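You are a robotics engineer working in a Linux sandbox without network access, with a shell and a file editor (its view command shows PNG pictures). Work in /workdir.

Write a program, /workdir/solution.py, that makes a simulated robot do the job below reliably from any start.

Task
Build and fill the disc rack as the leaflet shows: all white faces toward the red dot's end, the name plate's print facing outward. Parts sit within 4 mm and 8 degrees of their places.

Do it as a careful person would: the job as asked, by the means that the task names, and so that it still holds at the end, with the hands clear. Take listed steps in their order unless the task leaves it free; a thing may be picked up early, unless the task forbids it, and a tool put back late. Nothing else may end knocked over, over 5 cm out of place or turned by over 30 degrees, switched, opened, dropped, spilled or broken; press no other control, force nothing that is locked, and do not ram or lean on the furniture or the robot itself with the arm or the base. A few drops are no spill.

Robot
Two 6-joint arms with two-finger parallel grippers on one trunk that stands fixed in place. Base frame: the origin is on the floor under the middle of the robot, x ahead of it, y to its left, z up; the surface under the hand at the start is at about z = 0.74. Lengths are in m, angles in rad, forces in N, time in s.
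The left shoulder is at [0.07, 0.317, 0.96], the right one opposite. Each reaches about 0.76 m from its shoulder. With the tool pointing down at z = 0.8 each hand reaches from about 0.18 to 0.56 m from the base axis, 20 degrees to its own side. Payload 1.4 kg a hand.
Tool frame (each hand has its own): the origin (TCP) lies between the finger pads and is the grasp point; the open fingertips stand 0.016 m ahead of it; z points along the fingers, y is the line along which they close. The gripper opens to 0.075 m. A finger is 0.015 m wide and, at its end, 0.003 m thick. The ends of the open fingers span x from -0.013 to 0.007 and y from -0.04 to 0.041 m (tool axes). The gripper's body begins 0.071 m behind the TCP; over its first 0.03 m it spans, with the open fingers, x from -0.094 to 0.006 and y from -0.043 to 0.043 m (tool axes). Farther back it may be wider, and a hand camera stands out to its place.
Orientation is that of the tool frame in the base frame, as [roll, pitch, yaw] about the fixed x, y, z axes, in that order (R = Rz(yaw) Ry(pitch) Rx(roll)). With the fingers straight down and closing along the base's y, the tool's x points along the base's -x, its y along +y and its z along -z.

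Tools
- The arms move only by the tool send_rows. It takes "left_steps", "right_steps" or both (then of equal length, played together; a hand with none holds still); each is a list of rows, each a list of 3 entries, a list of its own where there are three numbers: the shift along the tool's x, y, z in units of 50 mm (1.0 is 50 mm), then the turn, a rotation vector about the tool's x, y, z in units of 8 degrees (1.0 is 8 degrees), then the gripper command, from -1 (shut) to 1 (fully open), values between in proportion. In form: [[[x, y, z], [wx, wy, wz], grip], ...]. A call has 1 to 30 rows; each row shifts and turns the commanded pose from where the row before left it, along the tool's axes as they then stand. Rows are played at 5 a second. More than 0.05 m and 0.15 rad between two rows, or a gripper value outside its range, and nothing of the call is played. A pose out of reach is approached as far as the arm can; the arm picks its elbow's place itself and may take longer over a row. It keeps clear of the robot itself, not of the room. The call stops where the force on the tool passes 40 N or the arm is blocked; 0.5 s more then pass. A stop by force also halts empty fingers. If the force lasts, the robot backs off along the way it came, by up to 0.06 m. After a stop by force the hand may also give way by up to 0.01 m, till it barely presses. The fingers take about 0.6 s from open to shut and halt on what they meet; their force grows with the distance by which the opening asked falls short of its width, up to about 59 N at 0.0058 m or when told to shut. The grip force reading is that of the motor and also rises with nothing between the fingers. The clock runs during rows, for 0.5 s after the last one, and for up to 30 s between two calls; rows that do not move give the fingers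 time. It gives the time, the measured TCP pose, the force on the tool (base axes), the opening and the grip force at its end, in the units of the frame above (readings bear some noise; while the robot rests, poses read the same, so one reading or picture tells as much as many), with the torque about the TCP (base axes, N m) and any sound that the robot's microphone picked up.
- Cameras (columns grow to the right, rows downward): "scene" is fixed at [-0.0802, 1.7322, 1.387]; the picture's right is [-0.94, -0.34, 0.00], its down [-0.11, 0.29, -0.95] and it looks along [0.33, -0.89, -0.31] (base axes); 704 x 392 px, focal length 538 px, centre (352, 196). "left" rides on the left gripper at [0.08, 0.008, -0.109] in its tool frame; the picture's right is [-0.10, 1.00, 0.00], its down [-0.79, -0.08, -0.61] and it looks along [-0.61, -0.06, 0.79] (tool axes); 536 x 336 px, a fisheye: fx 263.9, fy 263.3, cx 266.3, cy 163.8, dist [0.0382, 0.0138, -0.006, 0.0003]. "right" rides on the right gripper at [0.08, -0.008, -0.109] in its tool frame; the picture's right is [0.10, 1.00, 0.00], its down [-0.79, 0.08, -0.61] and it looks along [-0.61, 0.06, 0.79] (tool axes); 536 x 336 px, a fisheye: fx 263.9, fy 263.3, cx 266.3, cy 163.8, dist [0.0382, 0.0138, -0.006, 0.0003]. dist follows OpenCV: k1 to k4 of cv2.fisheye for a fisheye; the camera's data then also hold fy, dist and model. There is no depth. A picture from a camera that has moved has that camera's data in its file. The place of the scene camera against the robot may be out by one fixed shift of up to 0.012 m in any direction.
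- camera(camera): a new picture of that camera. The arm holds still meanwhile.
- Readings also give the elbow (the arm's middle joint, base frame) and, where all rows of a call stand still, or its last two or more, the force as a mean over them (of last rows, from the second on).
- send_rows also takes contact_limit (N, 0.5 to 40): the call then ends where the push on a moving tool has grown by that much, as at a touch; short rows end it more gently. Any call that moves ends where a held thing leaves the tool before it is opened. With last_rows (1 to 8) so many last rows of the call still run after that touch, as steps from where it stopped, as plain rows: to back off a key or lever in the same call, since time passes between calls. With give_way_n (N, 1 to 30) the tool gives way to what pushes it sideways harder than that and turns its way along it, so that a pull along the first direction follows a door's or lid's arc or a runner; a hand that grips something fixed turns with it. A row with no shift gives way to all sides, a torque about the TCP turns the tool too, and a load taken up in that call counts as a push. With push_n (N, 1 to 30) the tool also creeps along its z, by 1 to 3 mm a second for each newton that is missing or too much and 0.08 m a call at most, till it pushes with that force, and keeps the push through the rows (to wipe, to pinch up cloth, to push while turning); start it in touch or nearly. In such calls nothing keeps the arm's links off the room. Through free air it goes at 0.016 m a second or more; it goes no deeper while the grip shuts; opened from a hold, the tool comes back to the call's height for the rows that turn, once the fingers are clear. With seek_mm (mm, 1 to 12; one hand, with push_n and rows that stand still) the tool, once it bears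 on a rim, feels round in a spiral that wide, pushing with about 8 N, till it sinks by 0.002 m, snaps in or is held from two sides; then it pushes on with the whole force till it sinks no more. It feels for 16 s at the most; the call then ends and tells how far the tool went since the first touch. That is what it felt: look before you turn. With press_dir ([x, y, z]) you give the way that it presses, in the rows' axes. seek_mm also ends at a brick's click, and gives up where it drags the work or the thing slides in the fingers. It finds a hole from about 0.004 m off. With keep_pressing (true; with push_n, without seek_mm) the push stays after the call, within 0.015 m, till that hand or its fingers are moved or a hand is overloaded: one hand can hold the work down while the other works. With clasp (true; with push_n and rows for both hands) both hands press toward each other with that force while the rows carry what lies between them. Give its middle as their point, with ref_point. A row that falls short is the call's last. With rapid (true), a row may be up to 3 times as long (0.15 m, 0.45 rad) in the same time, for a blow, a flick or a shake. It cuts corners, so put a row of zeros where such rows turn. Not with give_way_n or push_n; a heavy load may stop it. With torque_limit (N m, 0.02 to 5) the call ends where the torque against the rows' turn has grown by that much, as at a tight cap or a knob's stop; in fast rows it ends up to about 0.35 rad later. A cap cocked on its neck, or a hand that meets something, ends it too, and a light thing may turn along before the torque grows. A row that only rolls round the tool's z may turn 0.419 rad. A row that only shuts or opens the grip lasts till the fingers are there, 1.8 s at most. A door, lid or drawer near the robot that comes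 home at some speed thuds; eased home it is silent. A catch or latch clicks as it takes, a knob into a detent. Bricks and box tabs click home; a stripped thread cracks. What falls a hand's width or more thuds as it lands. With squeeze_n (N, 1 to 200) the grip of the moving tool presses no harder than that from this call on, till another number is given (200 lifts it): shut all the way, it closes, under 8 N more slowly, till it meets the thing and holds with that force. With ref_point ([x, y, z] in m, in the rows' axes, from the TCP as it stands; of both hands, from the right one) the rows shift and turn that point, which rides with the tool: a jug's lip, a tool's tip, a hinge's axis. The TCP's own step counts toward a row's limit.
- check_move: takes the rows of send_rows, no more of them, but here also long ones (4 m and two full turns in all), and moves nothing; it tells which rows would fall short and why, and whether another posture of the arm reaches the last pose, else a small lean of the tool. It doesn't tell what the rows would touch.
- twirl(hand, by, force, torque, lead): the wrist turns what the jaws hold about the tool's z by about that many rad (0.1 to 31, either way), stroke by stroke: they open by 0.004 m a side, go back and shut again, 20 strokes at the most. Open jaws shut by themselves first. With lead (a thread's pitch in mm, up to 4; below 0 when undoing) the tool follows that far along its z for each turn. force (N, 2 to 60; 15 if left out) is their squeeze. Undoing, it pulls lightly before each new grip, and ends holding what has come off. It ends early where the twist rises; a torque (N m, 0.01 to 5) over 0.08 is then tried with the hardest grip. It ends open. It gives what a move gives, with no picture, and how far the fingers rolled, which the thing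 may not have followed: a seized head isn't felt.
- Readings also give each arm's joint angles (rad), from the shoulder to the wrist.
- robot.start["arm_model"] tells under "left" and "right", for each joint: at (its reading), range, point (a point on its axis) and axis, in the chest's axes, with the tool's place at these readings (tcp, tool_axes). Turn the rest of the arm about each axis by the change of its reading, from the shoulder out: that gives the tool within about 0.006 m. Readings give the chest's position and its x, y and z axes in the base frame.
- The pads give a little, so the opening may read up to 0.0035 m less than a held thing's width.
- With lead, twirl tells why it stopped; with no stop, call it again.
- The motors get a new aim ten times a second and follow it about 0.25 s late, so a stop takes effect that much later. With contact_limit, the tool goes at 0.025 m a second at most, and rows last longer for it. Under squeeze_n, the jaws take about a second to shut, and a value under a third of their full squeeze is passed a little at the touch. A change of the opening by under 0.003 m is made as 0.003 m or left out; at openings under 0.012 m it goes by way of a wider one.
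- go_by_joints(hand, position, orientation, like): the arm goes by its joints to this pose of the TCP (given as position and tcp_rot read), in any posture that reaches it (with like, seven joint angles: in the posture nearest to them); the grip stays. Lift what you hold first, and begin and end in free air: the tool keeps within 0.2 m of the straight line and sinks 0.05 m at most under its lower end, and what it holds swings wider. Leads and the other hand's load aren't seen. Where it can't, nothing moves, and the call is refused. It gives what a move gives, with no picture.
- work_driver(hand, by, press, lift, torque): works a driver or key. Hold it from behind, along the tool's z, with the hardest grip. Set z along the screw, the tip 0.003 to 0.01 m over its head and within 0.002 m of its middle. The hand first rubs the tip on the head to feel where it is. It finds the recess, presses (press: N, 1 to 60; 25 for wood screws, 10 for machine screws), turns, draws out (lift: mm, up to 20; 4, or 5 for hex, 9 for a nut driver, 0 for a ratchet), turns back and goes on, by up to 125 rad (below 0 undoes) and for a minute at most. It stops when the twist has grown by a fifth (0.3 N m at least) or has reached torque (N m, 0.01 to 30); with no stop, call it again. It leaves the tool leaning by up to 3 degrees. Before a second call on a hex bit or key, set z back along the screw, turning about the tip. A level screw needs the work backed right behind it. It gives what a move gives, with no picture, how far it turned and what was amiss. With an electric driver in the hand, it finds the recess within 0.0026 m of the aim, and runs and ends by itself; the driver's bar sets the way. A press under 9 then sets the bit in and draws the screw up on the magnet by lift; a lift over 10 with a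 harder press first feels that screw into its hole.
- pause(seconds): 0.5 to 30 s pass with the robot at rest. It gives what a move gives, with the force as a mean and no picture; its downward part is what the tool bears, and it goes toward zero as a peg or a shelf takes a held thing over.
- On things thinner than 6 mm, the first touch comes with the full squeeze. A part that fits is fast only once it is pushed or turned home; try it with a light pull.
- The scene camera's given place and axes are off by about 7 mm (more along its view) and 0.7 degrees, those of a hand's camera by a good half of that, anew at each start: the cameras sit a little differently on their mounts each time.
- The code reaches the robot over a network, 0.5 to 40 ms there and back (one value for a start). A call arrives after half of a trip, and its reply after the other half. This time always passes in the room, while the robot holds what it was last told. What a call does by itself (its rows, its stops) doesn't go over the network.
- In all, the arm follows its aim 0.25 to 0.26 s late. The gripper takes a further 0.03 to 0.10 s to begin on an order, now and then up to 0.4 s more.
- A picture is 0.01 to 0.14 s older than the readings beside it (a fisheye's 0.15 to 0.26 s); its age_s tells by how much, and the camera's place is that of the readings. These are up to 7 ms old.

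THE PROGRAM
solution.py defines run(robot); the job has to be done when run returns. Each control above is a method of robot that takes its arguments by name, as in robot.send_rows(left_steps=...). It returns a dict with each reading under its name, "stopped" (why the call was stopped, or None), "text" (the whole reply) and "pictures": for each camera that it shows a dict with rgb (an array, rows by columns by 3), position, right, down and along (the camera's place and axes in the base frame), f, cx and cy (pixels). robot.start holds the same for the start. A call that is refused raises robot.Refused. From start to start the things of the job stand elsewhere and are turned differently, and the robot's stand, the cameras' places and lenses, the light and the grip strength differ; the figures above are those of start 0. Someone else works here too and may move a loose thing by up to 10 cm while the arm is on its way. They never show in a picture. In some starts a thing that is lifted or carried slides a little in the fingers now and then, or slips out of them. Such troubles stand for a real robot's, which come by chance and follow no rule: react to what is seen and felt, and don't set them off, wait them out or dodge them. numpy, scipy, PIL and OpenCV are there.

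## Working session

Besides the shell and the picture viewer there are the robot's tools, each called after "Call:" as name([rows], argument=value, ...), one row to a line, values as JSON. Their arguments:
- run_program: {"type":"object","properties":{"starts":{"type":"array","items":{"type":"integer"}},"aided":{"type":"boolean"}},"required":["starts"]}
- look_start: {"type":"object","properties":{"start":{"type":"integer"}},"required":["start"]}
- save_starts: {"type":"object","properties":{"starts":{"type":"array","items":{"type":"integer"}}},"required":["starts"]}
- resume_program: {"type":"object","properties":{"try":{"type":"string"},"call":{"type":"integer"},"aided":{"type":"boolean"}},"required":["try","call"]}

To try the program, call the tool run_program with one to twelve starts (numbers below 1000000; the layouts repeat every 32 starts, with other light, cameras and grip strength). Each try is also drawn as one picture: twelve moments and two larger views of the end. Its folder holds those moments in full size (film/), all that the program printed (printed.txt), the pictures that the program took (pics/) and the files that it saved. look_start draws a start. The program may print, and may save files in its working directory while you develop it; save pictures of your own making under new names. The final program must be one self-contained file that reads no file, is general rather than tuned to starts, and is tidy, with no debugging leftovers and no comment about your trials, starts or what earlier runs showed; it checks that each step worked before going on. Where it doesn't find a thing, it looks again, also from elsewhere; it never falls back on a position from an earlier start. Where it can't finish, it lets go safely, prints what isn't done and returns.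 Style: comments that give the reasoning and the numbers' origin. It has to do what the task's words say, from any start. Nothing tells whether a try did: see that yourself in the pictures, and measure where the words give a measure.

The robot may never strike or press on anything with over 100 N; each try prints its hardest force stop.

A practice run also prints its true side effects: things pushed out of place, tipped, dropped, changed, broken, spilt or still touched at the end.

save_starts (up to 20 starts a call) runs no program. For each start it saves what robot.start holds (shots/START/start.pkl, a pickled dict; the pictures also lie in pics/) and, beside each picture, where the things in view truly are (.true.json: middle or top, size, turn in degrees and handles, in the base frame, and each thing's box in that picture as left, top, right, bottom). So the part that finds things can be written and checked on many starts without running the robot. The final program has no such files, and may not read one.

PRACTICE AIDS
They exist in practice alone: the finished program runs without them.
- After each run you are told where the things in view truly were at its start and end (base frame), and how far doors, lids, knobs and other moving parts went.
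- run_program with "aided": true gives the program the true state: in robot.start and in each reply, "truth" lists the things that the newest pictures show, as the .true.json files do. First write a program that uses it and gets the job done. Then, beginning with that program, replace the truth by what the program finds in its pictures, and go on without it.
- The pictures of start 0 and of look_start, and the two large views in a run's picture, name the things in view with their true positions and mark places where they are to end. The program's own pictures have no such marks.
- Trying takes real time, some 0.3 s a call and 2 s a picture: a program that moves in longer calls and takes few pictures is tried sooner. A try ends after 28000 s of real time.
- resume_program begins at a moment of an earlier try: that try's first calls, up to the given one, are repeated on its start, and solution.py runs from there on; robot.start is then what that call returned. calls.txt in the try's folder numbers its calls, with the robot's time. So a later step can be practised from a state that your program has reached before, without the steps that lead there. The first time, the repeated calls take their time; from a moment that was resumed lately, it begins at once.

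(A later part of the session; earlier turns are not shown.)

```bash
cd /workdir && cat src/40_vision.py src/45_parts.py
```

```text
# ---------------------------------------------------------------------------------------------
# Seeing
# ---------------------------------------------------------------------------------------------

# From log red, green and blue to brightness and two colour contrasts. Red against green gets the
# most weight: it parts the plinth from the pale wood and hardly changes in a shadow.
CONTRASTS = np.float32([[0.35, 2.5, 0], [0.45, -2.5, 0.8], [0.2, 0, -0.8]])
FAINT, CLEAR = 0.03, 0.12  # log contrast a pixel: wood grain stays below the first
GAMMA = 2.2


def edge_strength(slopes, one_way):
    return np.where(one_way, np.maximum(slopes[..., 0], 0), length(slopes))


class View:
    """One picture of a hand camera."""

    def __init__(self, camera, picture):
        self.camera, self.belief, self.picture = camera, camera.belief, picture
        self.rgb = np.float32(picture["rgb"])
        self.size = np.array(self.rgb.shape[1::-1])
        # The lens blurs light, not pixel values, so an edge is at its true place only in
        # linear light. The rough search can do with a softer picture.
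        self.light = cv2.GaussianBlur((self.rgb / 255) ** GAMMA, (0, 0), 0.6)
        soft = np.log(cv2.GaussianBlur(self.rgb, (0, 0), 1.1) + 12) @ CONTRASTS
        self.slopes = [cv2.Sobel(soft, -1, 1, 0) / 8, cv2.Sobel(soft, -1, 0, 1) / 8]
        for slope in self.slopes:
            slope[[0, -1]] = slope[:, [0, -1]] = 0

    def pixels(self, points):
        """OpenCV's fisheye model. The given centre counts from the corner of the first pixel."""
        lens = self.picture
        local = apply(inverse(self.camera.world()), points)
        aside = length(local[..., :2])[..., None] + 1e-12
        angle = np.arctan2(aside, local[..., 2:])
        bent = angle * np.polyval([*lens["dist"][::-1], 1], np.minimum(angle, 1.6) ** 2)
        return (local[..., :2] * bent / aside * (lens["f"], lens["fy"])
                + (lens["cx"] - 0.5, lens["cy"] - 0.5))

    def frames(self, points):
        """Which points are inside the picture, whose corners are black."""
        offsets = abs(self.pixels(points) - self.size / 2)
        return (offsets < self.size / 2 - 5).all(-1) & (length(offsets) < 0.53 * self.size[0])

    def shows(self, points, within=np.inf):
        """Which points are inside the picture, not hidden, and no farther away than this."""
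        eye = self.camera.world()[:3, 3]
        shown = self.frames(points) & (length(points - eye) < within)
        shown[shown] = self.belief.unhidden(points[shown], eye)
        return shown

    def overlooks(self, body):
        """Whether the body is so plainly in view that a failed fit means it is gone."""
        points = apply(body.world(), body.shape.points[::10])
        eye = self.camera.world()[:3, 3]
        shown = self.frames(points) & (length(points - eye) < 0.45)
        return (shown & self.belief.unhidden(points, eye, body.family())).mean() > 0.8

    def colours(self, points):
        pixels = np.float32(self.pixels(points))
        return cv2.remap(self.rgb, pixels[..., 0], pixels[..., 1], cv2.INTER_LINEAR)

    def samples(self, bodies):
        """The edge samples that ought to show, and how the belief's slots move their pixels."""
        eye = self.camera.world()[:3, 3]
        rows, owners = [], []
        for index, body in enumerate(bodies):
            frame = body.world()
            edges = body.shape.edges(apply(inverse(frame), eye)).reshape(-1, 3, 3) @ frame[:3, :3].T
            edges[:, 0] += frame[:3, 3]
            rows.append(edges)
            owners += [index] * len(edges)
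        rows = np.vstack(rows)
        shown = (self.frames if isinstance(bodies[0].shape, Hand) else self.shows)(rows[:, 0])
        points, stretch, bright = rows[shown].transpose(1, 0, 2)
        owners = np.array(owners)[shown]
        pixels = self.pixels(points)
        lens = np.stack([self.pixels(points + 1e-5 * axis) - pixels for axis in (X, Y, Z)], 2) / 1e-5
        along = np.einsum("nij,nj->ni", lens, stretch)
        normals = along[:, ::-1] * (-1, 1) / (length(along)[:, None] + 1e-9)
        normals[np.einsum("ni,nij,nj->n", normals, lens, bright) < 0] *= -1
        twists = np.array([body.twists() for body in bodies]) - self.camera.twists()
        motion = np.concatenate([lens, np.cross(points[:, None], lens)], 2) @ twists[owners]
        # Samples nearer together than 4 pixels tell the same thing twice.
        return SimpleNamespace(pixels=pixels, normals=normals, one_way=bright.any(1), motion=motion,
                               weights=np.minimum(length(along) / 4, 1), owners=owners)

    def nearest_edges(self, samples, reach):
        """For each sample: how far along its normal the likeliest edge is, and how clear (0 to 1)."""
        steps = np.arange(-reach - 1, reach + 1.1, 0.5)
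        points = samples.pixels[:, None] + steps[:, None] * samples.normals[:, None]
        aside = (samples.normals[:, ::-1] * (-1, 1))[:, None]
        light = sum(cv2.remap(self.light, np.float32(points + k * aside), None, cv2.INTER_CUBIC,
                              borderMode=cv2.BORDER_REPLICATE) for k in (-1, 0, 1)) / 3
        slopes = (light[:, 2:] - light[:, :-2]) / (light.mean(1, keepdims=True) + 0.01)
        strength = edge_strength(slopes @ CONTRASTS / GAMMA, samples.one_way[:, None])
        before, here, after = strength[:, :-2], strength[:, 1:-1], strength[:, 2:]
        peaks = here * ((here >= before) & (here > after) & (here > FAINT))
        offsets = steps[2:-2] + 0.25 * (before - after) / np.minimum(before - 2 * here + after, -1e-9)
        best = np.arange(len(peaks)), (peaks * np.exp(-(steps[2:-2] / reach) ** 2)).argmax(1)
        return np.where(peaks[best] > 0, offsets[best], reach), np.minimum(peaks[best] / CLEAR, 1)

    def support(self, bodies):
        """The share of the bodies' edges that the picture has within a pixel of their place."""
        samples = self.samples(bodies)
        if samples.weights.sum() < 5:
            return 0.0
        offsets, clarity = self.nearest_edges(samples, 2)
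        return np.average((abs(offsets) < 1) * clarity, weights=samples.weights)

    def rough_step(self, samples, root, reach):
        """Try many plausible changes of the belief (in standard deviations: columns of root) and
        give the one that lays the samples best on edges. The three changes that move the pixels
        most are scanned in a grid up to reach pixels; the best hits are then varied in all six."""
        picked = slice(None, None, 1 + len(samples.pixels) // 300)
        pixels, normals, weights = samples.pixels[picked], samples.normals[picked], samples.weights[picked]
        motion = (samples.motion[picked] @ root).reshape(2 * len(pixels), -1)
        squares, modes = np.linalg.eigh(motion.T @ motion / len(pixels))
        sizes, modes = np.sqrt(abs(squares[::-1][:6])) + 1e-6, modes.T[::-1][:6]

        def best_of(trials):
            moved = pixels + (trials @ (motion @ modes.T).T).reshape(len(trials), -1, 2)
            columns, rows = np.clip(moved.round().astype(int), 0, self.size - 1).transpose(2, 0, 1)
            slopes = sum(self.slopes[k][rows, columns] * np.float32(normals[:, k, None]) for k in (0, 1))
            hits = np.minimum(edge_strength(slopes, samples.one_way[picked]) / CLEAR, 1)
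            merit = hits @ weights / weights.sum() - 0.004 * (trials ** 2).sum(1)
            return trials[np.argsort(-merit)[:25]]

        counts = (np.minimum(3.2 * sizes[:3], (reach, reach, reach / 2)) / 2).astype(int)
        grid = np.array(list(product(*(range(-n, n + 1) for n in counts), [0], [0], [0])))
        best = best_of(2 * grid / sizes)
        chance = np.random.default_rng(0)
        for spread in (2.0, 1.2, 0.7):
            noise = chance.normal(size=(30, *best.shape)) * np.minimum(spread / sizes, 0.7)
            best = best_of(np.vstack([best, *(best + noise)]))
        return best[0] @ modes

    def fit(self, bodies, need=0.5, reach=30):
        """Correct the belief so that the bodies' edges lie on those of the picture (an iterated
        Kalman update). Gives their support; if that is under need, nothing changes and it gives 0."""
        saved = self.belief.save()
        values, vectors = np.linalg.eigh(self.belief.covariance)
        root = (vectors * np.sqrt(abs(values)))[:, values > 1e-14]
        step = None
        for radius in (None, 4, 3, 2, 2):
            samples = self.samples(bodies)
            if samples.weights.sum() < 5:
                self.belief.restore(saved)
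                return 0.0
            if radius is None:
                step = self.rough_step(samples, root, reach)
            else:
                offsets, clarity = self.nearest_edges(samples, radius)
                effect = np.einsum("ni,nij->nj", samples.normals, samples.motion) @ root
                wanted = offsets + effect @ step
                # An edge is found to half a pixel. The models' own errors don't average out,
                # so a picture counts as 100 samples at most.
                trust = clarity * samples.weights * min(1, 100 / samples.weights.sum()) / 0.5 ** 2
                for _ in range(4):
                    weights = trust / (1 + ((wanted - effect @ step) / (0.3 * radius)) ** 2)
                    information = np.eye(len(step)) + effect.T @ (effect * weights[:, None])
                    step = np.linalg.solve(information, effect.T @ (weights * wanted))
            self.belief.restore(saved, root @ step)
        support = self.support(bodies)
        if support < need:
            self.belief.restore(saved)
            return 0.0
        self.belief.covariance = root @ np.linalg.solve(information, root.T)
        return support

    def chart(self):
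        """Note where the bench is bare, so that nothing is put down on a thing or past its edge."""
        shown = self.shows(BENCH, within=0.55)
        tint = tints(self.colours(BENCH), shown)
        self.belief.bare[shown] = np.maximum(tint["grey"], tint["red"])[shown] < 0.5

    def sightings(self, shape):
        """Level poses where a plan view of the picture has the shape's pattern, best first."""
        cell, cells = 2.5 * MM, 400
        corner = self.camera.world()[:2, 3] - cell * cells / 2
        plan = np.dstack([*(np.mgrid[:cells, :cells] * cell + corner[:, None, None]),
                          np.full((cells, cells), TABLE)])
        for body in self.belief.bodies():
            if body.shape.deck:
                plan[body.shape.gaps(apply(inverse(body.world()), plan)) < 1 * MM, 2] += body.shape.deck * MM
        tops = plan + Z * shape.height * MM
        shown = self.shows(tops, shape.sight * MM)
        tint = np.float32((tints(self.colours(tops), shown)[shape.tint] - 0.5) * shown)
        merits = []
        for yaw in shape.yaws:
            half = int(length(shape.outside).max() * MM / cell) + 8
            pattern = np.zeros((2 * half + 1, 2 * half + 1), np.float32)
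            for points, sign in ((shape.inside, 1), (shape.outside, -1)):
                spots = (points @ turn(Z * yaw * DEG)[:2, :2].T * MM / cell).round().astype(int)
                np.add.at(pattern, tuple(spots.T + half), sign / len(points))
            merits.append(cv2.filter2D(tint, -1, pattern, borderType=cv2.BORDER_CONSTANT))
        merit, yaws = np.max(merits, 0), np.argmax(merits, 0)
        found = []
        while len(found) < shape.rivals and merit.max() > shape.likeness:
            spot = np.unravel_index(merit.argmax(), merit.shape)
            found.append(shift(*plan[spot]) @ turn(Z * shape.yaws[yaws[spot]] * DEG))
            merit[length(plan - plan[spot]) < shape.apart * MM] = 0
        return found

    def tone(self, body, points_mm, rank=0.5):
        """The median log colour (or another quantile) of a body at those of these points that
        show; NaN if none does."""
        points = apply(body.world(), np.array(points_mm) * MM)
        points = points[self.shows(points)]
        if not len(points):
            return np.full(3, np.nan)
        return np.log(np.quantile(self.colours(points[None])[0], rank, axis=0) + 8)

    def wooden(self, body, points_mm):
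        """Of those of these points around a body that show, the share that has a warm colour."""
        points = apply(body.world(), np.array(points_mm) * MM)
        shown = self.shows(points)
        return (warm(self.colours(points[None])[0]) & shown).sum() / max(shown.sum(), 1)

    def ink(self, plate):
        """How much darker than its margin the band of print is, on the face that the camera sees
        (NaN at a grazing angle), and whether that is the face believed to bear the print."""
        toward = unit(apply(inverse(plate.world()), self.camera.world()[:3, 3]))[0]
        ink, blank = (self.tone(plate, np.insert(band, 0, 2 * np.sign(toward), 1), rank=0.25)[0]
                      for band in (Plate.ink, Plate.blank))
        return blank - ink if abs(toward) > 0.2 else np.nan, toward > 0

    def confirms(self, body):
        """A thing can't be where another one is. And edges hardly tell which way round the
        plinth, a disc or the name plate lies, but colours do."""
        frame = body.world()
        if self.belief.gaps(frame[None, :3, 3], body.family())[0] < 0:
            return False
        if isinstance(body.shape, Plinth):
            red, green, _ = (self.tone(body, 3 * spokes(8) + (-123, -36, 28))
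                             - self.tone(body, 13 * spokes(8) + (-123, -36, 28)))
            return red - green > 0.3
        if isinstance(body.shape, Leaflet):  # the wall has a straight foot too, but no ends
            return all(self.wooden(body, np.insert(border, 2, 0, 1)) > 0.6 for border in Leaflet.borders)
        if isinstance(body.shape, Disc) and body.parent is None:
            # A face is plain, bluer than wood, and has wood around it, unlike the discs printed
            # on the leaflet. Half a circle could be the end of a round bar.
            up, ring = np.sign(frame[2, 0]), np.roll(spokes(16), 1, 1)
            face = np.vstack([7 * ring, 14 * ring]) + 5 * up * X
            contrast = self.tone(body, face, rank=0.5 - 0.35 * up) - self.tone(body, 38 * ring)
            return ((contrast.mean() + 0.15) * up > 0 and contrast[2] > contrast[0]
                    and self.wooden(body, 38 * ring) > 0.6 and self.frames(apply(frame, 22 * MM * ring)).all())
        if isinstance(body.shape, Disc):  # in the rack only its rim shows
            rim = np.roll(22.3 * spokes(48), 1, 1)
            return (self.wooden(body, rim + 2.5 * X) < 0.5
                    and (self.tone(body, rim + 2.5 * X) - self.tone(body, rim - 2.5 * X)).mean() > 0.3)
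        if isinstance(body.shape, Slab) and body.parent is None:  # the holder has corners too
            face = np.insert(patch(span(0, 16), span(0, 16)), 0, np.sign(frame[2, 0]) * body.shape.height / 2, 1)
            if self.wooden(body, face) < 0.5:
                return False
        if isinstance(body.shape, Plate):
            # A plate that falls tips over its long edge, so its ends keep their sides.
            ink, printed = self.ink(body)
            same_ends = body.parent or body.last_seen is None or frame[:3, 1] @ body.last_seen[:3, 1] > 0
            return same_ends and not (ink < 0.25 if printed else ink > 0.25)
        return True

    def recognise(self, body, places, sockets=()):
        """Fit the body at each of these places, in every stance, and in each of these sockets.
        Keep the best fit, if it is good enough."""
        before = self.belief.save()
        best, outcome = 0.0, (None, before)
        for parent, state in [(None, place @ stance) for place in places
                              for stance in body.shape.stances] + list(sockets):
            if parent:
                body.put(parent, state, doubt(0.4, 1))
            else:
                body.put(None, state, doubt(3, 4) * body.fallen)  # it may have landed on something
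                body.may_have_slid(40, 10)
            support = self.fit(body.family(), need=body.shape.proof, reach=12)
            if support > best and self.confirms(body):
                best, outcome = support, (parent, self.belief.save())
            self.belief.restore(before)
        body.parent = outcome[0]
        self.belief.restore(outcome[1])
        return best


def warm(colours):
    """Wood has a log ratio of red to blue of about 0.5; paper and paint stay under 0.15 in any cast."""
    return np.log((colours[..., 0] + 8) / (colours[..., 2] + 8)) > 0.25


def tints(colours, shown):
    """How far (0 to 1) each cell of a plan view has each tint. Colours are taken against the
    bench's, which is the commonest warm one, so the light and the camera's cast drop out."""
    logs = np.log(colours + 8)
    wood = shown & warm(colours)
    logs = logs - (np.median(logs[wood], 0) if wood.any() else 0)
    bright = logs.mean(2)

    def ramp(values, low, high):
        return np.clip((values - low) / (high - low), 0, 1)

    grey = np.maximum(ramp(logs[..., 2] - logs[..., 0], 0.12, 0.32), ramp(-bright, 1.1, 1.5))
    return {"red": ramp(logs[..., 0] - logs[..., 1], 0.1, 0.25),
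            "grey": grey,
            "slate": grey * ramp(-bright, 0.1, 0.4),
            "shade": ramp(cv2.blur(bright, (9, 9)) - bright, -0.4, 0.4),
            "edge": ramp(length(np.dstack(np.gradient(logs @ CONTRASTS, axis=(0, 1)))), FAINT, CLEAR)}


# ---------------------------------------------------------------------------------------------
# The parts and the ways to hold them. Costs are in units of a radian of awkward posture.
# ---------------------------------------------------------------------------------------------

# The places in the plinth's frame, as the leaflet shows them: the rail on the pegs, and the name
# plate 9 mm deep in its slot with the print outward.
RAIL_SEAT = shift(0, 18 * MM, 28 * MM)
PLATE_SEAT = shift(0, -42 * MM, 34 * MM) @ turn(-Z * np.pi / 2)
# The places in the rail's frame. The half turn brings a disc's white face (+x) round to the red dot (-x).
DIVIDER_SEATS = [shift(x * MM, 0, 27 * MM) for x in POCKETS]
DISC_SEATS = [shift(x * MM, 0, 41 * MM) @ turn(Z * np.pi) for x in GAPS]


class Grip:
    """The tool's pose in the part's frame, the part's width between the pads, and the opening
    with which the fingers come."""

    def __init__(self, tool, width, opening, cost):
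        self.tool, self.width, self.opening, self.cost = tool, width, opening, cost


PITCHES = np.arange(-25, 51, 5) * DEG


def top_grips(size, bite, aside=0.0, pitches=PITCHES, cost=0.0):
    """By the faces, from the edge that is to be on top."""
    tip = Y * aside + Z * (size[2] / 2 - bite)
    return [Grip(hand_at(tip, yaw, pitch), size[0], size[0] + 19 * MM, cost + abs(pitch - 5 * DEG))
            for yaw in (-np.pi / 2, np.pi / 2) for pitch in pitches]


def edge_grips(size, ahead, back):
    """Across a part that lies on either face, this far back from its middle, with the lower corner
    of the fingertips 1 mm over the bench. The hand points along ahead and down, and so leaves the
    part ahead of it free for the other hand."""
    width = abs(np.cross(X, ahead)) @ size
    return [Grip(pose(np.c_[ahead, np.cross(up, ahead), up], -up * size[0] / 2)
                 @ hand_at((-back, 0, (1 + 4.5 * np.sin(pitch)) * MM), 0, pitch),
                 width, width + 20 * MM, abs(pitch - 20 * DEG))
            for up in (X, -X) for pitch in np.arange(15, 46, 5) * DEG]


def rakes():
    """The ways to push a part along z, from a frame on its rear rim: the shut fingertips stand
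    7 mm behind it, and come over the part or from a side. With the wrist rolled the camera is out of
    the way, so the hand can lie flatter and reaches 7 cm farther than in a grip."""
    return [Grip(turn(-Y * np.pi / 2) @ hand_at(-7 * MM * X, np.pi + yaw, pitch)
                 @ shift(*FINGERTIP) @ turn(Z * roll) @ shift(*-FINGERTIP),
                 0, 0, abs(pitch - 30 * DEG) + 0.3 * abs(yaw))
            for yaw in np.arange(-75, 76, 25) * DEG for pitch in np.array([20, 35, 45, 55, 62]) * DEG
            for roll in (0, -np.pi / 2, np.pi / 2)]


class Part(Body):
    """A thing that is to be put in. Its symmetries are the turns that leave it as it is.
    While it is held, grip tells how, and gripped is its true pose in the hand."""

    def __init__(self, belief, name, shape, symmetries, grips):
        super().__init__(belief, name, shape)
        self.symmetries, self.grips = symmetries, grips
        self.grip = self.gripped = None


def make_rail(belief):
    """The fingers go into the two pockets beside the middle one, so they close along the rail and
    the camera sees both pegs. The more upright the hand, the farther back its heel must stay.
    Where only one end is in reach, its end stop serves to fetch the rail."""
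    grips = [Grip(turn(Z * np.pi / 2) @ hand_at(tip * MM, 0, pitch), 30 * MM, 34 * MM, abs(pitch - 12 * DEG))
             for pitch in PITCHES[2:]
             for tip in [X * max(-8, 8 * (pitch / (22 * DEG) - 1)) + Z * (10 if pitch >= 0 else 13)]]
    for stop in top_grips(np.array([8.6, 30, 2 * 47.6]) * MM, 16 * MM, cost=2):
        grips.append(Grip(shift(79 * MM) @ stop.tool, stop.width, stop.opening, stop.cost))
    return Part(belief, "rail", Rail(), [shift(), turn(Z * np.pi)], grips)


def make_divider(belief, number):
    shape = Slab((8, 30, 42), bevel=0.7)
    return Part(belief, f"divider no. {number}", shape, [turn(axis * np.pi) for axis in (0 * X, X, Y, Z)],
                top_grips(shape.size, 13 * MM) + edge_grips(shape.size, Z, 8 * MM))


def make_disc(belief, number):
    """A seated disc stands only 15 mm over the dividers; a slanting hand has to bite less deep."""
    grips = (top_grips(Disc.size, 13 * MM, pitches=[0]) + top_grips(Disc.size, 9 * MM, pitches=[0], cost=0.5)
             + edge_grips(Disc.size, Z, 0))
    return Part(belief, f"disc no. {number}", Disc(), [turn(X * spin * DEG) for spin in range(0, 360, 10)], grips)


def make_plate(belief):
    """The grips near the ends leave room for the other hand."""
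    shape = Plate()
    grips = top_grips(shape.size, 11 * MM)
    for end in (-1, 1):
        grips += top_grips(shape.size, 11 * MM, end * 25 * MM, cost=0.3) + edge_grips(shape.size, Y * end, 28 * MM)
    return Part(belief, "name plate", shape, [shift()], grips)
```

```bash
cd /workdir && cat src/50_arm.py src/55_plan.py
```

```text
# ---------------------------------------------------------------------------------------------
# Moving
# ---------------------------------------------------------------------------------------------

WIDEST = 0.075  # the gripper's full opening
# How the true arm differs from its readings, as fitted to pictures of things at rest (which it
# explains to 1 mm): each joint has a fixed offset and a play that is new after every move, and the
# wrist sags under the hand's weight (rad for each metre of lever). With the hand pointing down
# 0.35 m ahead of the foot, the offsets only turn the hand, as if the foot had shifted against them.
JOINT_OFFSET = np.array([0.6, 0.6, 0.8, 3.5, 2, 2.5]) * DEG
JOINT_PLAY = np.array([0.15, 0.15, 0.15, 0.2, 0.2, 0.25]) * DEG
WRIST_SAG = 0.08
FOOT_AT_EASE = np.array([-0.35, 0, 0.1])
FOOT_SHIFTS = -joint_twists(chain(FOOT_AT_EASE, joints_for(FOOT_AT_EASE, hand_at(0 * Z))))[:3]


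class Arm:
    """One arm with its hand and camera. All poses that it takes and gives are true ones, as far
    as they are known; its state is the offsets, the play, the sag and the rest of the foot's shift."""

    def __init__(self, robot, belief, name):
        self.robot, self.name = robot, name
        self.side = 1 if name == "left" else -1
        self.base = np.array([0.06, 0.3 * self.side, 0.96])
        belief.enrol(self, 16)
        self.forget_errors()
        # The mean of the mounts that the robot reports; its description gives the scatter.
        right, along = np.array([[-0.0983, 0.9952, 0.001], [-0.6093, -0.0606, 0.7906]])
        right, along = right * (self.side, 1, self.side), along * (1, self.side, 1)
        axes = Rotation.from_matrix(np.c_[right, np.cross(along, right), along]).as_matrix()
        self.camera = Body(belief, name + " camera", Shape())
        self.camera.put(self, pose(axes, (0.08, 0.0078 * self.side, -0.1097)), doubt(4, 0.3))
        self.hand = Body(belief, name + " hand", None)
        self.hand.put(self, shift())
        self.joints, self.strain = np.zeros(6), np.zeros(3)
        self.failures = []  # the poses in which a step failed
        self.read(robot.start)
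        self.asked_opening = self.opening

    def forget_errors(self):
        self.state = np.r_[np.zeros(12), WRIST_SAG, np.zeros(3)]
        self.belief.loosen(self.slots, np.r_[JOINT_OFFSET, JOINT_PLAY, 0.03, [3 * MM] * 3], kept=0.0)

    def read(self, reply):
        self.reading = pose(Rotation.from_euler("xyz", reply[self.name + "_tcp_rot"]).as_matrix(),
                            reply[self.name + "_position"])
        joints = joints_for(self.base, self.reading)
        self.renew_play(kept=np.exp(-abs(joints - self.joints) / (5 * DEG)))
        self.joints = joints
        self.opening = reply[self.name + "_opening"]
        self.force = np.array(reply[self.name + "_force"])
        self.hand.shape = Hand(self.opening)

    def renew_play(self, kept):
        self.state = self.state * np.r_[np.ones(6), np.ones(6) * kept, np.ones(4)]
        self.belief.loosen(self.slots[6:12], JOINT_PLAY * np.sqrt(1 - kept ** 2), kept)

    def correct(self, step):
        self.state = self.state + step

    @staticmethod
    def lever(joints):
        """How far out from the wrist's pitch joint the hand's weight hangs."""
        return np.sin(joints[1:4].sum()) * (WRIST + 0.06 * np.cos(joints[4]))

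    def errors(self, joints):
        return self.state[:6] + self.state[6:12] + np.eye(6)[3] * self.state[12] * self.lever(joints)

    def foot(self):
        return self.base + FOOT_SHIFTS @ self.state[:6] + self.state[13:]

    def frames(self):
        return chain(self.foot(), self.joints + self.errors(self.joints))

    def world(self):
        return self.frames()[-1]

    def twists(self):
        joints, foot = joint_twists(self.frames()), np.eye(6, 3)
        twists = np.zeros((6, len(self.belief.covariance)))
        twists[:, self.slots] = np.c_[joints + foot @ FOOT_SHIFTS, joints,
                                      joints[:, 3] * self.lever(self.joints), foot]
        return twists

    def load(self):
        """The part in the fingers, if any."""
        held = [body for body in self.belief.bodies() if body.parent is self]
        return next((body for body in held if body not in (self.camera, self.hand)), None)

    def view(self, picture=None):
        self.renew_play(kept=0.8)
        self.belief.loosen(self.slots[:6], 0.03 * DEG)  # the error model is not exact
        return View(self.camera, picture or self.robot.camera(camera=self.name)["pictures"][self.name])

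    # -- what the arm can do

    def slack(self, tool):
        """How far the joint that is nearest to its limit stays from it; below 0 out of reach."""
        joints = joints_for(self.foot(), tool)
        joints = joints - self.errors(joints)
        return min((joints - JOINT_MIN).min(), (JOINT_MAX - joints).min())

    def posture(self, tool):
        """The true joint angles that come nearest to this pose."""
        joints = joints_for(self.foot(), tool, bent=JOINT_MIN[2] + self.errors(self.joints)[2])
        return np.clip(joints, JOINT_MIN + self.errors(joints), JOINT_MAX + self.errors(joints))

    def reading_for(self, tool):
        """The pose that the robot will report when the tool is truly in this one."""
        joints = self.posture(tool)
        return chain(self.base, joints - self.errors(joints))[-1]

    def clearance(self, tools, opening, ignore=(), load=None):
        """The least room that the hand has to spare in these poses. It needs 1 mm at the
        fingertips, which are aimed by sight, and 10 mm from the casing on."""
        points = hand = Hand(opening).points
        margins = np.interp(points[:, 2], (-0.06, 0.01), (10 * MM, 1 * MM))
        if load:
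            points = np.vstack([points, apply(load.state, load.shape.points)])
            margins = np.r_[margins, np.zeros(len(load.shape.points))]
        points = np.array([apply(tool, points) for tool in tools])
        gaps = self.belief.gaps(points, ignore=[self.hand, self.load(), *ignore])
        room = (np.minimum(gaps, points[..., 2] - TABLE) - margins).min(1)
        # The robot halts the hand before its shelf by the readings, which may be 2 cm out.
        for index in np.flatnonzero(points[..., 0].min(1) < 0.22):
            as_read = apply(self.reading_for(tools[index]), hand)
            room[index] = min(room[index], Shelf().gaps(as_read).min() - 4 * MM)
        return room

    # -- moves

    def send(self, rows):
        grip = min(2 * self.asked_opening / WIDEST - 1, 1.0)
        rows = [[list(row[:3, 3] / 0.05), list(turn_of(row) / (8 * DEG)), grip] for row in rows]
        for first in range(0, len(rows), 30):
            try:
                reply = self.robot.send_rows(**{self.name + "_steps": rows[first:first + 30]})
            except self.robot.Refused as refusal:
                raise Setback(f"a move was refused ({refusal})") from refusal
            for member in self.belief.members:
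                if isinstance(member, Arm):
                    member.read(reply)
            if reply["stopped"]:
                break
        return reply

    def move(self, *goals, stride=0.035, opening=None, rest=0):
        """Go straight through the goals. The rows are reckoned from where the arm is read to be,
        while they act on what it was last told, so each move also makes up for the last one's lag.
        Against a hindrance these lags would add up to a hard push. So their sum, the strain, is
        cut back to the 6 mm that the joints' friction can call for."""
        if opening is not None:
            self.asked_opening = opening
        excess = self.strain * max(0, 1 - 6 * MM / (length(self.strain) + 1e-9))
        start, last, rows = self.reading, shift(*excess) @ self.reading, []
        for goal in goals or [self.world()]:
            aim = self.reading_for(goal)
            way = inverse(last) @ aim
            count = 1 + int(max(length(way[:3, 3]) / stride, length(turn_of(way)) / 0.145))
            stations = [blend(last, aim, k / count) for k in range(count + 1)]
            rows += [inverse(a) @ b for a, b in zip(stations, stations[1:])]
            last = aim
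        stopped = self.send(rows + [shift()] * rest)["stopped"]
        # The lag after a long way is the arm's sag, not strain. A stop leaves none of either.
        kept = 0.0 if stopped else np.exp(-(length((self.reading - start)[:3, 3]) / 0.05) ** 2)
        self.strain = kept * (self.strain - excess + (last - self.reading)[:3, 3])
        held = [body for body in self.belief.bodies() if isinstance(body.parent, Arm)]
        for part in held:
            if isinstance(part, Part) and part.parent.opening < part.grip.width / 3:
                part.lose()
                part.fallen = True
                raise Setback(f"the {part.name} has slipped out of the fingers")
        if stopped:
            raise Setback(stopped)

    def settle(self, goal, within):
        """Friction leaves the arm some millimetres off, so ask again for what is missing. The
        still rows let it come to rest for the next picture, which is 0.25 s old."""
        for _ in range(2):
            self.move(goal, stride=0.015, rest=1)
            if apart(self.world(), goal) < within:
                break

    def rise(self, height):
        self.move(shift(z=height) @ self.world(), stride=0.012)

    def route(self, goal):
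        """Poses that lead to the goal: up, over by turning all joints evenly (which stays within
        their ranges), and down. It is the lowest one with 15 mm to spare, else the freest.
        Beside the shelf the way up has to slant forward."""
        start, best = self.world(), (-np.inf, None)
        opening = max(self.opening, self.asked_opening)
        enough = min(0.015, *self.clearance([start, goal], opening, load=self.load())) - 1 * MM
        for up, lifts in product((Z, Z + X / 2), sorted(product((0, 0.04, 0.09, 0.15), repeat=2), key=sum)):
            first, last = (self.posture(shift(*up * lift) @ end) for lift, end in zip(lifts, (start, goal)))
            count = 1 + int(max(length(last - first) / 0.12, length((goal - start)[:3, 3]) / 0.03))
            poses = [chain(self.foot(), joints)[-1] for joints in np.linspace(first, last, count + 1)]
            room = self.clearance(poses, opening, load=self.load()).min()
            if room > best[0]:
                best = room, poses[lifts[0] == 0:] + [goal] * (lifts[1] > 0)
            if room >= enough:
                break
        return best[1]

    def travel(self, goal, opening=None):
        if opening is not None:
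            self.asked_opening = opening
        self.move(*self.route(goal), stride=0.045, rest=1)


# ---------------------------------------------------------------------------------------------
# Planning
# ---------------------------------------------------------------------------------------------

EASY_SPOT = np.array([0.36, 0.0])  # both arms reach it in nearly any posture


def awkwardness(arm, tool, headroom):
    """The cost of a posture, or None if the arm can't work from 5 mm under it up to headroom."""
    if tool[2, 2] > -0.4 or arm.slack(shift(z=-5 * MM) @ tool) < 0:
        return None
    slack = min(arm.slack(tool), arm.slack(shift(z=headroom) @ tool))
    if slack < 0:
        return None
    # Joints near their limits cost most. With the wrist rolled, the fingers close along the arm,
    # where it is half as exact. And after a failure another way is worth a try.
    return (3 * max(0, 0.35 - slack) + 0.3 * np.arccos(-tool[2, 2])
            + 0.2 * abs(joints_for(arm.base, tool)[5])
            + sum(0.5 * np.exp(-(apart(tool, failure) / 0.03) ** 2) for failure in arm.failures))


def holds(part, ways, frames, spread, headroom=0.04):
    """For each way (an arm and a grip), the best of the frames (a cost and a pose of the part) in
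    which the hand has reach and room, cheapest first. Spread fingers need more room."""
    found = []
    ignore = [part] + [body for body in part.belief.bodies() if isinstance(body.shape, Hand)]
    for arm, grip in ways:
        options = [SimpleNamespace(arm=arm, grip=grip, frame=frame, cost=cost + grip.cost + more)
                   for cost, frame in frames
                   if (more := awkwardness(arm, frame @ grip.tool, headroom)) is not None]
        if options:
            tools = [shift(z=z) @ option.frame @ grip.tool for option in options for z in (0, headroom)]
            room = arm.clearance(tools, grip.opening if spread else grip.width + 5 * MM, ignore)
            options = [option for option, spare in zip(options, room.reshape(-1, 2)) if min(spare) > -2.5 * MM]
        for option in options:
            if abs(option.frame[2, 0]) > 0.5:  # the camera may lose a lying part behind the rack
                eye = (option.frame @ grip.tool @ arm.camera.state)[:3, 3]
                corners = apply(option.frame, part.shape.solids[0].corners * (0, 1, 1))
                option.cost += 4 * (1 - part.belief.unhidden(corners, eye, ignore).mean())
        found += sorted(options, key=lambda option: option.cost)[:1]
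    return sorted(found, key=lambda option: option.cost)


def meeting(pick, put):
    """A pose of the part in which the arm that picks it can hand it to the one that puts it in,
    or None. The two hands point down in a V."""
    given, taken = pick.grip.tool, put.grip.tool
    if Hand(pick.grip.width).gaps(apply(inverse(given) @ taken, Hand(put.grip.opening).points)).min() < 2 * MM:
        return None
    across, up = unit(given[:3, 2] - taken[:3, 2]), -unit(given[:3, 2] + taken[:3, 2])
    level = inverse(pose(np.c_[across, np.cross(up, across), up], 0))
    options = []
    for spot, yaw, tilt, roll in product(((0.32, 0, 0.88), (0.38, 0.04, 0.9), (0.3, 0.1, 0.88), (0.34, 0, 0.96)),
                                         range(-180, 180, 20), (-25, -10, 5), (-25, 0, 25)):
        place = (shift(*np.array(spot) * (1, pick.arm.side, 1)) @ turn(Z * yaw * DEG) @ turn(Y * tilt * DEG)
                 @ turn(X * roll * DEG) @ level)
        slack = pick.arm.slack(place @ given)
        if slack > 0.1:
            slack = min(slack, *(put.arm.slack(place @ taken @ shift(z=z)) for z in (0, -0.06)))
        if slack > 0.1:
            options.append((spot[2] + 0.1 * abs(roll * DEG) - min(slack, 0.4), place))
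    ignore = [pick.arm.load(), pick.arm.hand, put.arm.hand]
    for _, place in sorted(options, key=lambda option: option[0]):
        if all(way.arm.clearance([place @ way.grip.tool], 0.064, ignore)[0] > 0.015 for way in (pick, put)):
            return place
    return None


def best_pair(part, picks, puts):
    """The cheapest pick and put that share their grip or allow a hand-over, or None. The rail is
    too long to be swung about between the hands."""
    pairs = [(pick.cost + put.cost + 3 * (pick.arm is not put.arm), pick, put) for pick, put in product(picks, puts)]
    for _, pick, put in sorted(pairs, key=lambda pair: pair[0]):
        if pick.arm is put.arm:
            if pick.grip is put.grip:
                return pick, put
        elif not isinstance(part.shape, Rail) and meeting(pick, put) is not None:
            return pick, put
    return None


def room_on_way(body, frames, ignore=()):
    """The least gap between the body, in these poses, and the other things on the bench."""
    carried = [other for other in body.belief.bodies() if other.root().parent]
    points = np.array([apply(frame, body.shape.points) for frame in frames])
    return body.belief.gaps(points, [*carried, *body.family(), *ignore]).min()


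def resting(part, grip):
    """How a part in this grip can rest on the bench: on the side that points away from the hand,
    and rather on a face than on an edge."""
    level = min((shift(), turn(Y * np.pi / 2), turn(-Y * np.pi / 2)),
                key=lambda level: (level @ grip.tool)[2, 2] - 0.1 * abs(level[2, 0]))
    return shift(z=-apply(level, part.shape.points)[:, 2].min()) @ level


def free_places(part, arm, grip):
    """Poses in which the arm could put the part down on the open bench, the handiest first."""
    stance, bare = resting(part, grip), part.belief.bare
    spots = sorted(BENCH[12:26:2, 18:64:2].reshape(-1, 3), key=lambda spot: length(spot[:2] - EASY_SPOT))
    for spot, yaw in product(spots, [0] if isinstance(part.shape, Disc) else range(0, 360, 30)):
        # The yaw counts from the way in which the arm comes straight on.
        straight = bearing(spot - arm.base) - bearing(-(stance @ grip.tool)[:2, 0])
        place = shift(*spot) @ turn(Z * (straight + yaw * DEG)) @ stance
        rows, columns, _ = ((apply(place, part.shape.points) - BENCH[0, 0]) / CELL).round().astype(int).T
        if (bare[rows, columns].all() and room_on_way(part, [place]) > 0.02
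                and holds(part, [(arm, grip)], [(0, place)], spread=True)):
            yield place


def swept(plinth, way, place):
    """Whether the plinth, on this way, closes in on a disc at this place to under 14 mm."""
    gaps = plinth.shape.gaps(np.array([(inverse(frame) @ place)[:3, 3] for frame in [plinth.world(), *way]]))
    return gaps.min() < min(gaps[0] - 2 * MM, Disc.size[1] / 2 + 14 * MM)


def towing(plinth, arm, movable=()):
    """The poses of the best way on which to slide the rack toward the arm, first lengthwise and
    then crosswise. Up to 0.5 m from its foot the hand can stay nearly upright, where it is the
    most exact; under x = 0.4 its camera meets the shelf. Starting at all has to gain 2 cm of
    these, and so has each movable disc that must be cleared away."""
    here = plinth.world()
    sockets = np.vstack([PLATE_SEAT[:3, 3], apply(RAIL_SEAT, GAPS[:, None] * X * MM)])
    enough = min(room_on_way(plinth, [here], movable), 0.012) - 3 * MM

    def cost(step):
        ends = apply(here @ shift(*step), sockets)[:, :2]
        return (max(length(ends - arm.base[:2]).max(), 0.5) - min(ends[:, 0].min(), 0.4)
                + 0.15 * abs(step).sum() + 0.02 * step.any())

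    def possible(way):
        tools = [frame @ inverse(here) @ arm.world() for frame in way]
        return room_on_way(plinth, way, movable) > enough and (not arm.load() or (
            min(map(arm.slack, tools)) > 0 and arm.clearance(tools, arm.opening, [plinth]).min() > -2.5 * MM))

    least, best = cost(np.zeros(2)), []
    for step in sorted(np.array(list(product(range(-8, 9), range(-12, 13)))) * 0.02, key=cost):
        if cost(step) >= least:
            break
        way = [here @ shift(*leg) for start, end in ((0 * step, step * (1, 0)), (step * (1, 0), step))
               for leg in np.linspace(start, end, 1 + round(length(end - start) / 0.02))[1:]]
        total = cost(step) + 0.02 * sum(swept(plinth, way, thing.world()) for thing in movable
                                        if isinstance(thing.shape, Disc))
        if total < least and possible(way):
            least, best = total, way
    return best
```

```bash
cd /workdir && sed -n 1,290p src/60_job.py
```

```text
# ---------------------------------------------------------------------------------------------
# The job
# ---------------------------------------------------------------------------------------------

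# Spots whose pictures together cover the bench that the arms reach, the middle first. A second
# round, 13 cm to the right, shows what the hand hid in the first.
LOOKOUTS = np.array([(x, y - aside) for aside in (0, 0.13) for x, y in [
    (0.42, 0.3), (0.42, -0.12), (0.24, -0.08), (0.24, 0.22), (0.62, -0.08), (0.42, 0.55), (0.4, -0.38),
    (0.62, 0.22), (0.42, 0.06), (0.22, -0.35), (0.62, -0.35), (0.22, 0.46), (0.62, 0.5)]])

# The ways into a socket. Each stage has the depth (mm) that proves it, and its stations: height
# over the mouth (mm), shift toward the end wall (mm), share of the tilt.
STRAIGHT_IN = [(3.5, [(2,), (1,), (0,), (-1.5,), (-3,), (-5,), (-7,), (-9.5,)])]
# A slab has half a millimetre of play all round, which is all that the arm achieves in one
# direction. So it dips one corner in, slides it to the end wall, and rights itself against that.
CORNER_FIRST = [(2.6, [(1, -3, 1), (-0.5, -3, 1), (-2, -3, 1), (-4.3, -3, 1)]),
                (3.5, [(-4.3, 0, 1), (-4.3, 3, 1), (-4.3, 5, 1), (-4.5, 5, 0.8), (-5, 5, 0.6),
                       (-6, 5, 0.4), (-7, 4, 0.2), (-8, 2, 0), (-8, 0, 0)])]


def in_fingers(held, slide_mm):
    """The doubt about a part in the fingers. The pads fix it across them; between them it can
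    slide, mostly down and out of the hand, and turn."""
    closing, out = np.eye(3)[abs(held[1:3, :3]).argmax(1)]
    return doubt(np.where(closing, 0.2, np.where(out, slide_mm, 0.5)), np.where(closing, 1.5 * slide_mm, 0.4))


class Job:
    def __init__(self, robot):
        self.belief = belief = Belief()
        self.arms = self.left, self.right = Arm(robot, belief, "left"), Arm(robot, belief, "right")
        Body(belief, "shelf", Shelf()).put(None, shift())
        self.plinth = Body(belief, "plinth", Plinth())
        self.holder = Body(belief, "holder", Holder())
        self.leaflet = Body(belief, "leaflet", Leaflet())
        self.full_rack = Body(belief, "full rack", FullRack())
        self.rail, self.plate = make_rail(belief), make_plate(belief)
        self.dividers = [make_divider(belief, k + 1) for k in range(7)]
        self.discs = [make_disc(belief, k + 1) for k in range(8)]
        self.to_do = [self.rail, *self.dividers, *self.discs, self.plate]
        self.things = [self.plinth, self.holder, self.rail, self.leaflet, *self.to_do[1:]]
        for part, home in zip(self.dividers + [self.plate], DIVIDER_HOMES + [PLATE_HOME]):
            home = shift(*np.array(home) * MM) @ turn(-Z * np.pi / 2 * (part is self.plate))
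            part.sockets.append((self.holder, home))
            part.put(self.holder, home, doubt((0.4, 0.4, 0.1), 1))
        for arm in self.arms:
            arm.view(robot.start["pictures"][arm.name]).fit([arm.hand])

    # -- finding things

    def nearer_arm(self, spot):
        return min(self.arms, key=lambda arm: length(spot - arm.base[:2]))

    def building_arm(self):
        """The arm that has the dividers on its side."""
        return self.nearer_arm((self.holder.world() if self.holder.known() else self.holder.last_seen)[:2, 3])

    def park(self, arm):
        goal = hand_at(arm.base + (0.24, 0.1 * arm.side, 0), 20 * DEG * arm.side)
        if apart(arm.world(), goal) > 0.03:
            arm.travel(goal)

    def make_room(self, arm):
        self.park(self.right if arm is self.left else self.left)

    def overlook(self, spot, pitches=PITCHES):
        """Take stock from a picture of this spot of the bench, from 0.32 m up. The spot lies 18
        degrees off the fingers' direction, in the part of the picture that the hand leaves free."""
        arm = self.nearer_arm(spot)
        way = spot - arm.base[:2]
        tools = []
        for pitch in pitches:
            tool = hand_at(0 * Z, bearing(way), pitch)
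            eye = np.r_[spot - unit(way) * 0.32 * np.tan(pitch + 18 * DEG), TABLE + 0.32]
            tools.append(shift(*eye - (tool @ arm.camera.state)[:3, 3]) @ tool)
        self.make_room(arm)
        arm.travel(max(tools, key=lambda tool: min(arm.slack(tool), 0.03)), None if arm.load() else 0.015)
        arm.move(rest=1)
        view = arm.view()
        if not arm.load():
            view.fit([arm.hand])
        self.take_stock(view)
        return view

    def take_stock(self, view):
        """Check the known things against the picture, and look for the others, large ones first.
        A false match would mislead about the arm. So the things are first fitted all together, and
        the leaflet, whose print is full of straight edges, is left where it was found."""
        loose = [thing for thing in self.things if thing.known() and thing.parent is None and thing is not self.leaflet]
        if loose:
            view.fit([member for thing in loose for member in thing.family()], reach=45)
        for thing in self.things:
            if thing in loose:
                thing.may_have_slid(1, 0.3)
                if not view.fit(thing.family(), need=0.55) and view.overlooks(thing):
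                    thing.lose()
                    NOTE("GONE", thing.name)
            if thing.state is None and thing not in self.discs:
                sockets = [socket for socket in thing.sockets if socket[0].known()]
                view.recognise(thing, view.sightings(thing.shape), sockets)
        lost = [disc for disc in self.discs if disc.state is None]
        lost = [disc for disc in lost if not (self.rail.known() and view.recognise(disc, [], disc.sockets))]
        for place in view.sightings(Disc) if lost else []:
            if lost and view.recognise(lost[0], [place]):
                lost.pop(0)
        view.chart()
        NOTE("stock", len(lost), "discs lost")

    def search(self, wanted, looks=None):
        """Look over the bench till these things are known, first where they were last seen."""
        spots = list(LOOKOUTS)
        for body in wanted:
            if not body.known() and body.root().last_seen is not None:
                last = body.root().last_seen[:2, 3]
                spots = [last] + sorted(LOOKOUTS, key=lambda spot: length(spot - last))
        for spot in spots[:looks]:
            if not all(body.known() for body in wanted):
                self.overlook(spot)

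    def find(self, *wanted):
        self.search(wanted)
        missing = [body.name for body in wanted if not body.known()]
        if missing:
            raise Setback("no picture shows the " + ", ".join(missing))

    def start_afresh(self):
        """One false match can spoil much of what is believed, so measure all of it anew."""
        for arm in self.arms:
            self.park(arm)
            arm.forget_errors()
        for thing in self.things:
            if thing.known() and thing.parent is None:
                thing.lose()
        self.search(self.things)

    def sight(self, arm, body):
        """Take a picture, and from it the place of this thing. If the picture fits badly, the
        thing may have been nudged; if that doesn't explain it, the thing counts as lost."""
        view, root = arm.view(), body.root()
        if root.parent:
            seen = view.fit([root], need=0.45)  # the other hand hides much of it
        else:
            before = self.belief.save()
            root.may_have_slid(0.7, 0.2)
            seen, at_rest = view.fit(root.family(), need=0.6), self.belief.save()
            if seen < 0.8:
                self.belief.restore(before)
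                root.may_have_slid(8, 3)
                if view.fit(root.family(), need=max(0.62, seen + 0.1)):
                    NOTE("SHIFTED", root.name)
                    return view
                self.belief.restore(at_rest)
            if not seen:
                root.lose()
        if not seen:
            raise Setback(f"the {root.name} is not where it was")
        return view

    def check_grip(self, view, part):
        """Find the part in the fingers. It has slid only if that fits clearly better."""
        before = self.belief.save()
        part.put(part.parent, part.gripped, in_fingers(part.gripped, 0.5))
        firm, as_gripped = view.fit([part], need=0.1), self.belief.save()
        self.belief.restore(before)
        part.put(part.parent, part.gripped, in_fingers(part.gripped, 3))
        if firm < 0.72 and view.fit([part], need=max(0.6, firm + 0.18)):
            NOTE("SLID", part.name, inverse(part.gripped) @ part.state)
            part.gripped = part.state
        else:
            self.belief.restore(as_gripped)

    # -- handling

    def aim(self, arm, body, place, within):
        """Bring the tool, or the part that it holds, to a place in the body's frame, by sight."""
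        def goal():
            return body.world() @ place @ inverse(arm.load().state if arm.load() else shift())

        for _ in range(4):
            if length((goal() - arm.world())[:3, 3]) > 0.08:
                arm.travel(goal())
            arm.settle(goal(), 0.8 * within)
            view = self.sight(arm, body)
            if arm.load():
                self.check_grip(view, arm.load())
            NOTE("aim", body.name, inverse(arm.world()) @ goal())
            miss = apart(arm.world(), goal())
            if miss < within:
                return
        if miss > 3 * within:
            raise Setback(f"the {arm.name} hand stays {miss / MM:.0f} mm off its aim at the {body.name}")

    def close_on(self, arm, part, guise, grip):
        """Shut the fingers on the part; guise is the frame in it to which the grip refers.
        The pads give, so the opening may read up to 3.5 mm under the part's width."""
        arm.move(opening=0, rest=2)
        felt = arm.opening
        if not max(grip.width - 4 * MM, grip.width / 3) < felt < grip.width + 2 * MM:
            arm.move(opening=grip.opening, rest=2)
            if felt < grip.width / 3 and part.parent not in self.arms:
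                part.lose()
            raise Setback(f"the fingers shut to {felt / MM:.0f} mm at the {part.name}")
        # The pads square the part up; what the hand missed in their plane stays.
        miss = inverse(arm.world()) @ part.world() @ guise @ grip.tool
        part.grip = grip
        part.gripped = shift(miss[0, 3], 0, miss[2, 3]) @ turn(Y * turn_of(miss)) @ inverse(grip.tool)
        part.put(arm, part.gripped, in_fingers(part.gripped, 0.5))

    def take(self, part, pick):
        """Come down on the part in stages, grip it and lift it. The last 3 mm go in one step,
        since fingertips that touch the bench can't be corrected sideways."""
        arm, grip = pick.arm, pick.grip
        if part.parent is arm:
            return
        guise, up = inverse(part.world()) @ pick.frame, part.world()[2, :3]
        self.make_room(arm)
        arm.travel(shift(z=0.05) @ pick.frame @ grip.tool, grip.opening)
        play = max(1 * MM, (grip.opening - grip.width) / 4)
        for height, within in ((50 * MM, 15 * MM), (18 * MM, play), (3 * MM, 1.5 * MM)):
            self.aim(arm, part, shift(*up * height) @ guise @ grip.tool, within)
        arm.move(part.world() @ guise @ grip.tool)
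        self.close_on(arm, part, guise, grip)
        arm.rise(0.04)

    def hand_over(self, part, pick, put):
        """One hand holds the part out, and the other takes it by its faces."""
        giver, taker, tool = pick.arm, put.arm, put.grip.tool
        self.make_room(giver)
        giver.travel(meeting(pick, put) @ pick.grip.tool)
        giver.move()
        self.check_grip(giver.view(), part)
        NOTE("given", part.state @ pick.grip.tool)
        # The arms' errors add up, so the taker keeps wide of the giver till it has seen the part.
        outside = shift(*0.035 * pick.grip.tool[:3, 2]) @ tool @ shift(z=-0.045)
        taker.travel(part.world() @ outside, put.grip.opening)
        for place, within in ((outside, 15 * MM), (tool @ shift(z=-0.028), 4 * MM), (tool, 1.5 * MM)):
            self.aim(taker, part, place, within)
        self.close_on(taker, part, shift(), put.grip)
        giver.move(opening=pick.grip.opening, rest=1)
        giver.move(shift(*0.04 * taker.world()[:3, 2]) @ giver.world() @ shift(z=-0.04), stride=0.02)

    def insert(self, arm, parent, seat, depth):
        """Lower the held part into its seat, which is this deep. The joints are soft, so a part
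        that lands on the rim presses with a few newtons only. It sticks there, the next picture
        shows that it has not sunk, and it is lifted and aimed anew."""
        part = arm.load()
        tool = seat @ inverse(part.state)
        across = abs(tool[:3, 1]).round()
        along = np.cross(Z, across)
        along *= np.sign(along @ tool[:3, 0])  # toward the camera, which has to see the corner
        corner, tilt, stages = seat[:3, 3], 0.0, STRAIGHT_IN
        if isinstance(part.shape, Slab):
            _, width, height = part.shape.size
            corner = corner + along * width / 2 - Z * height / 2
            tilt, stages = 6.5 * MM / width, CORNER_FIRST

        def station(height_mm, wallward_mm=0.0, tilted=0.0):
            return (shift(*corner + Z * depth + (Z * height_mm + along * wallward_mm) * MM + lead)
                    @ turn(np.cross(Z, along) * tilt * tilted) @ shift(*-corner) @ seat)

        def lower(places, stride=0.035):
            """Gives where the corner has got to, from its place at the mouth."""
            arm.move(*(parent.world() @ place @ inverse(part.state) for place in places), stride=stride, rest=1)
            self.belief.loosen(arm.slots[6:12], 2.4 * JOINT_PLAY)  # a touch bends the arm
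            view = arm.view()
            seen = view.fit(parent.root().family())
            view.fit([part], need=0.1)
            got = apply(inverse(parent.world()) @ part.world() @ inverse(seat), corner) - corner - Z * depth
            NOTE({4: "A", 8: "A", 9: "B", 1: "C" if stride < .01 else "R"}[len(places)], part.name, np.array([got @ across, -got @ along, got[2]]) / MM, turn_of(inverse(seat) @ inverse(parent.world()) @ part.world()) / DEG, arm.force, seen)
            return got

        lead = np.zeros(3)
        above = shift(z=0.033) @ station(*stages[0][1][0])
        self.make_room(arm)
        arm.travel(parent.world() @ above @ inverse(part.state))
        self.aim(arm, parent, above, 6 * MM)
        for attempt in range(10):
            self.aim(arm, parent, shift(z=2 * MM) @ station(*stages[0][1][0]), 1.3 * MM)
            unbent = self.belief.save()
            for proof_mm, rows in stages:
                got = lower([station(*row) for row in rows])
                if -got[2] < proof_mm * MM and rows is stages[0][1] and abs(got @ across) < 0.5 * MM:
                    got = lower([station(*rows[-1])])  # well aimed, so the arm may only be lagging
                if -got[2] < proof_mm * MM:
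                    break
            else:
                # A part that is 10 mm in falls home when let go; pulled out, it could lift the rail.
                for enough in (depth - 2.5 * MM, depth - 2.5 * MM, min(depth - 2.5 * MM, 10 * MM)):
                    got = lower([seat], stride=0.004)
                    if -got[2] > enough:
```

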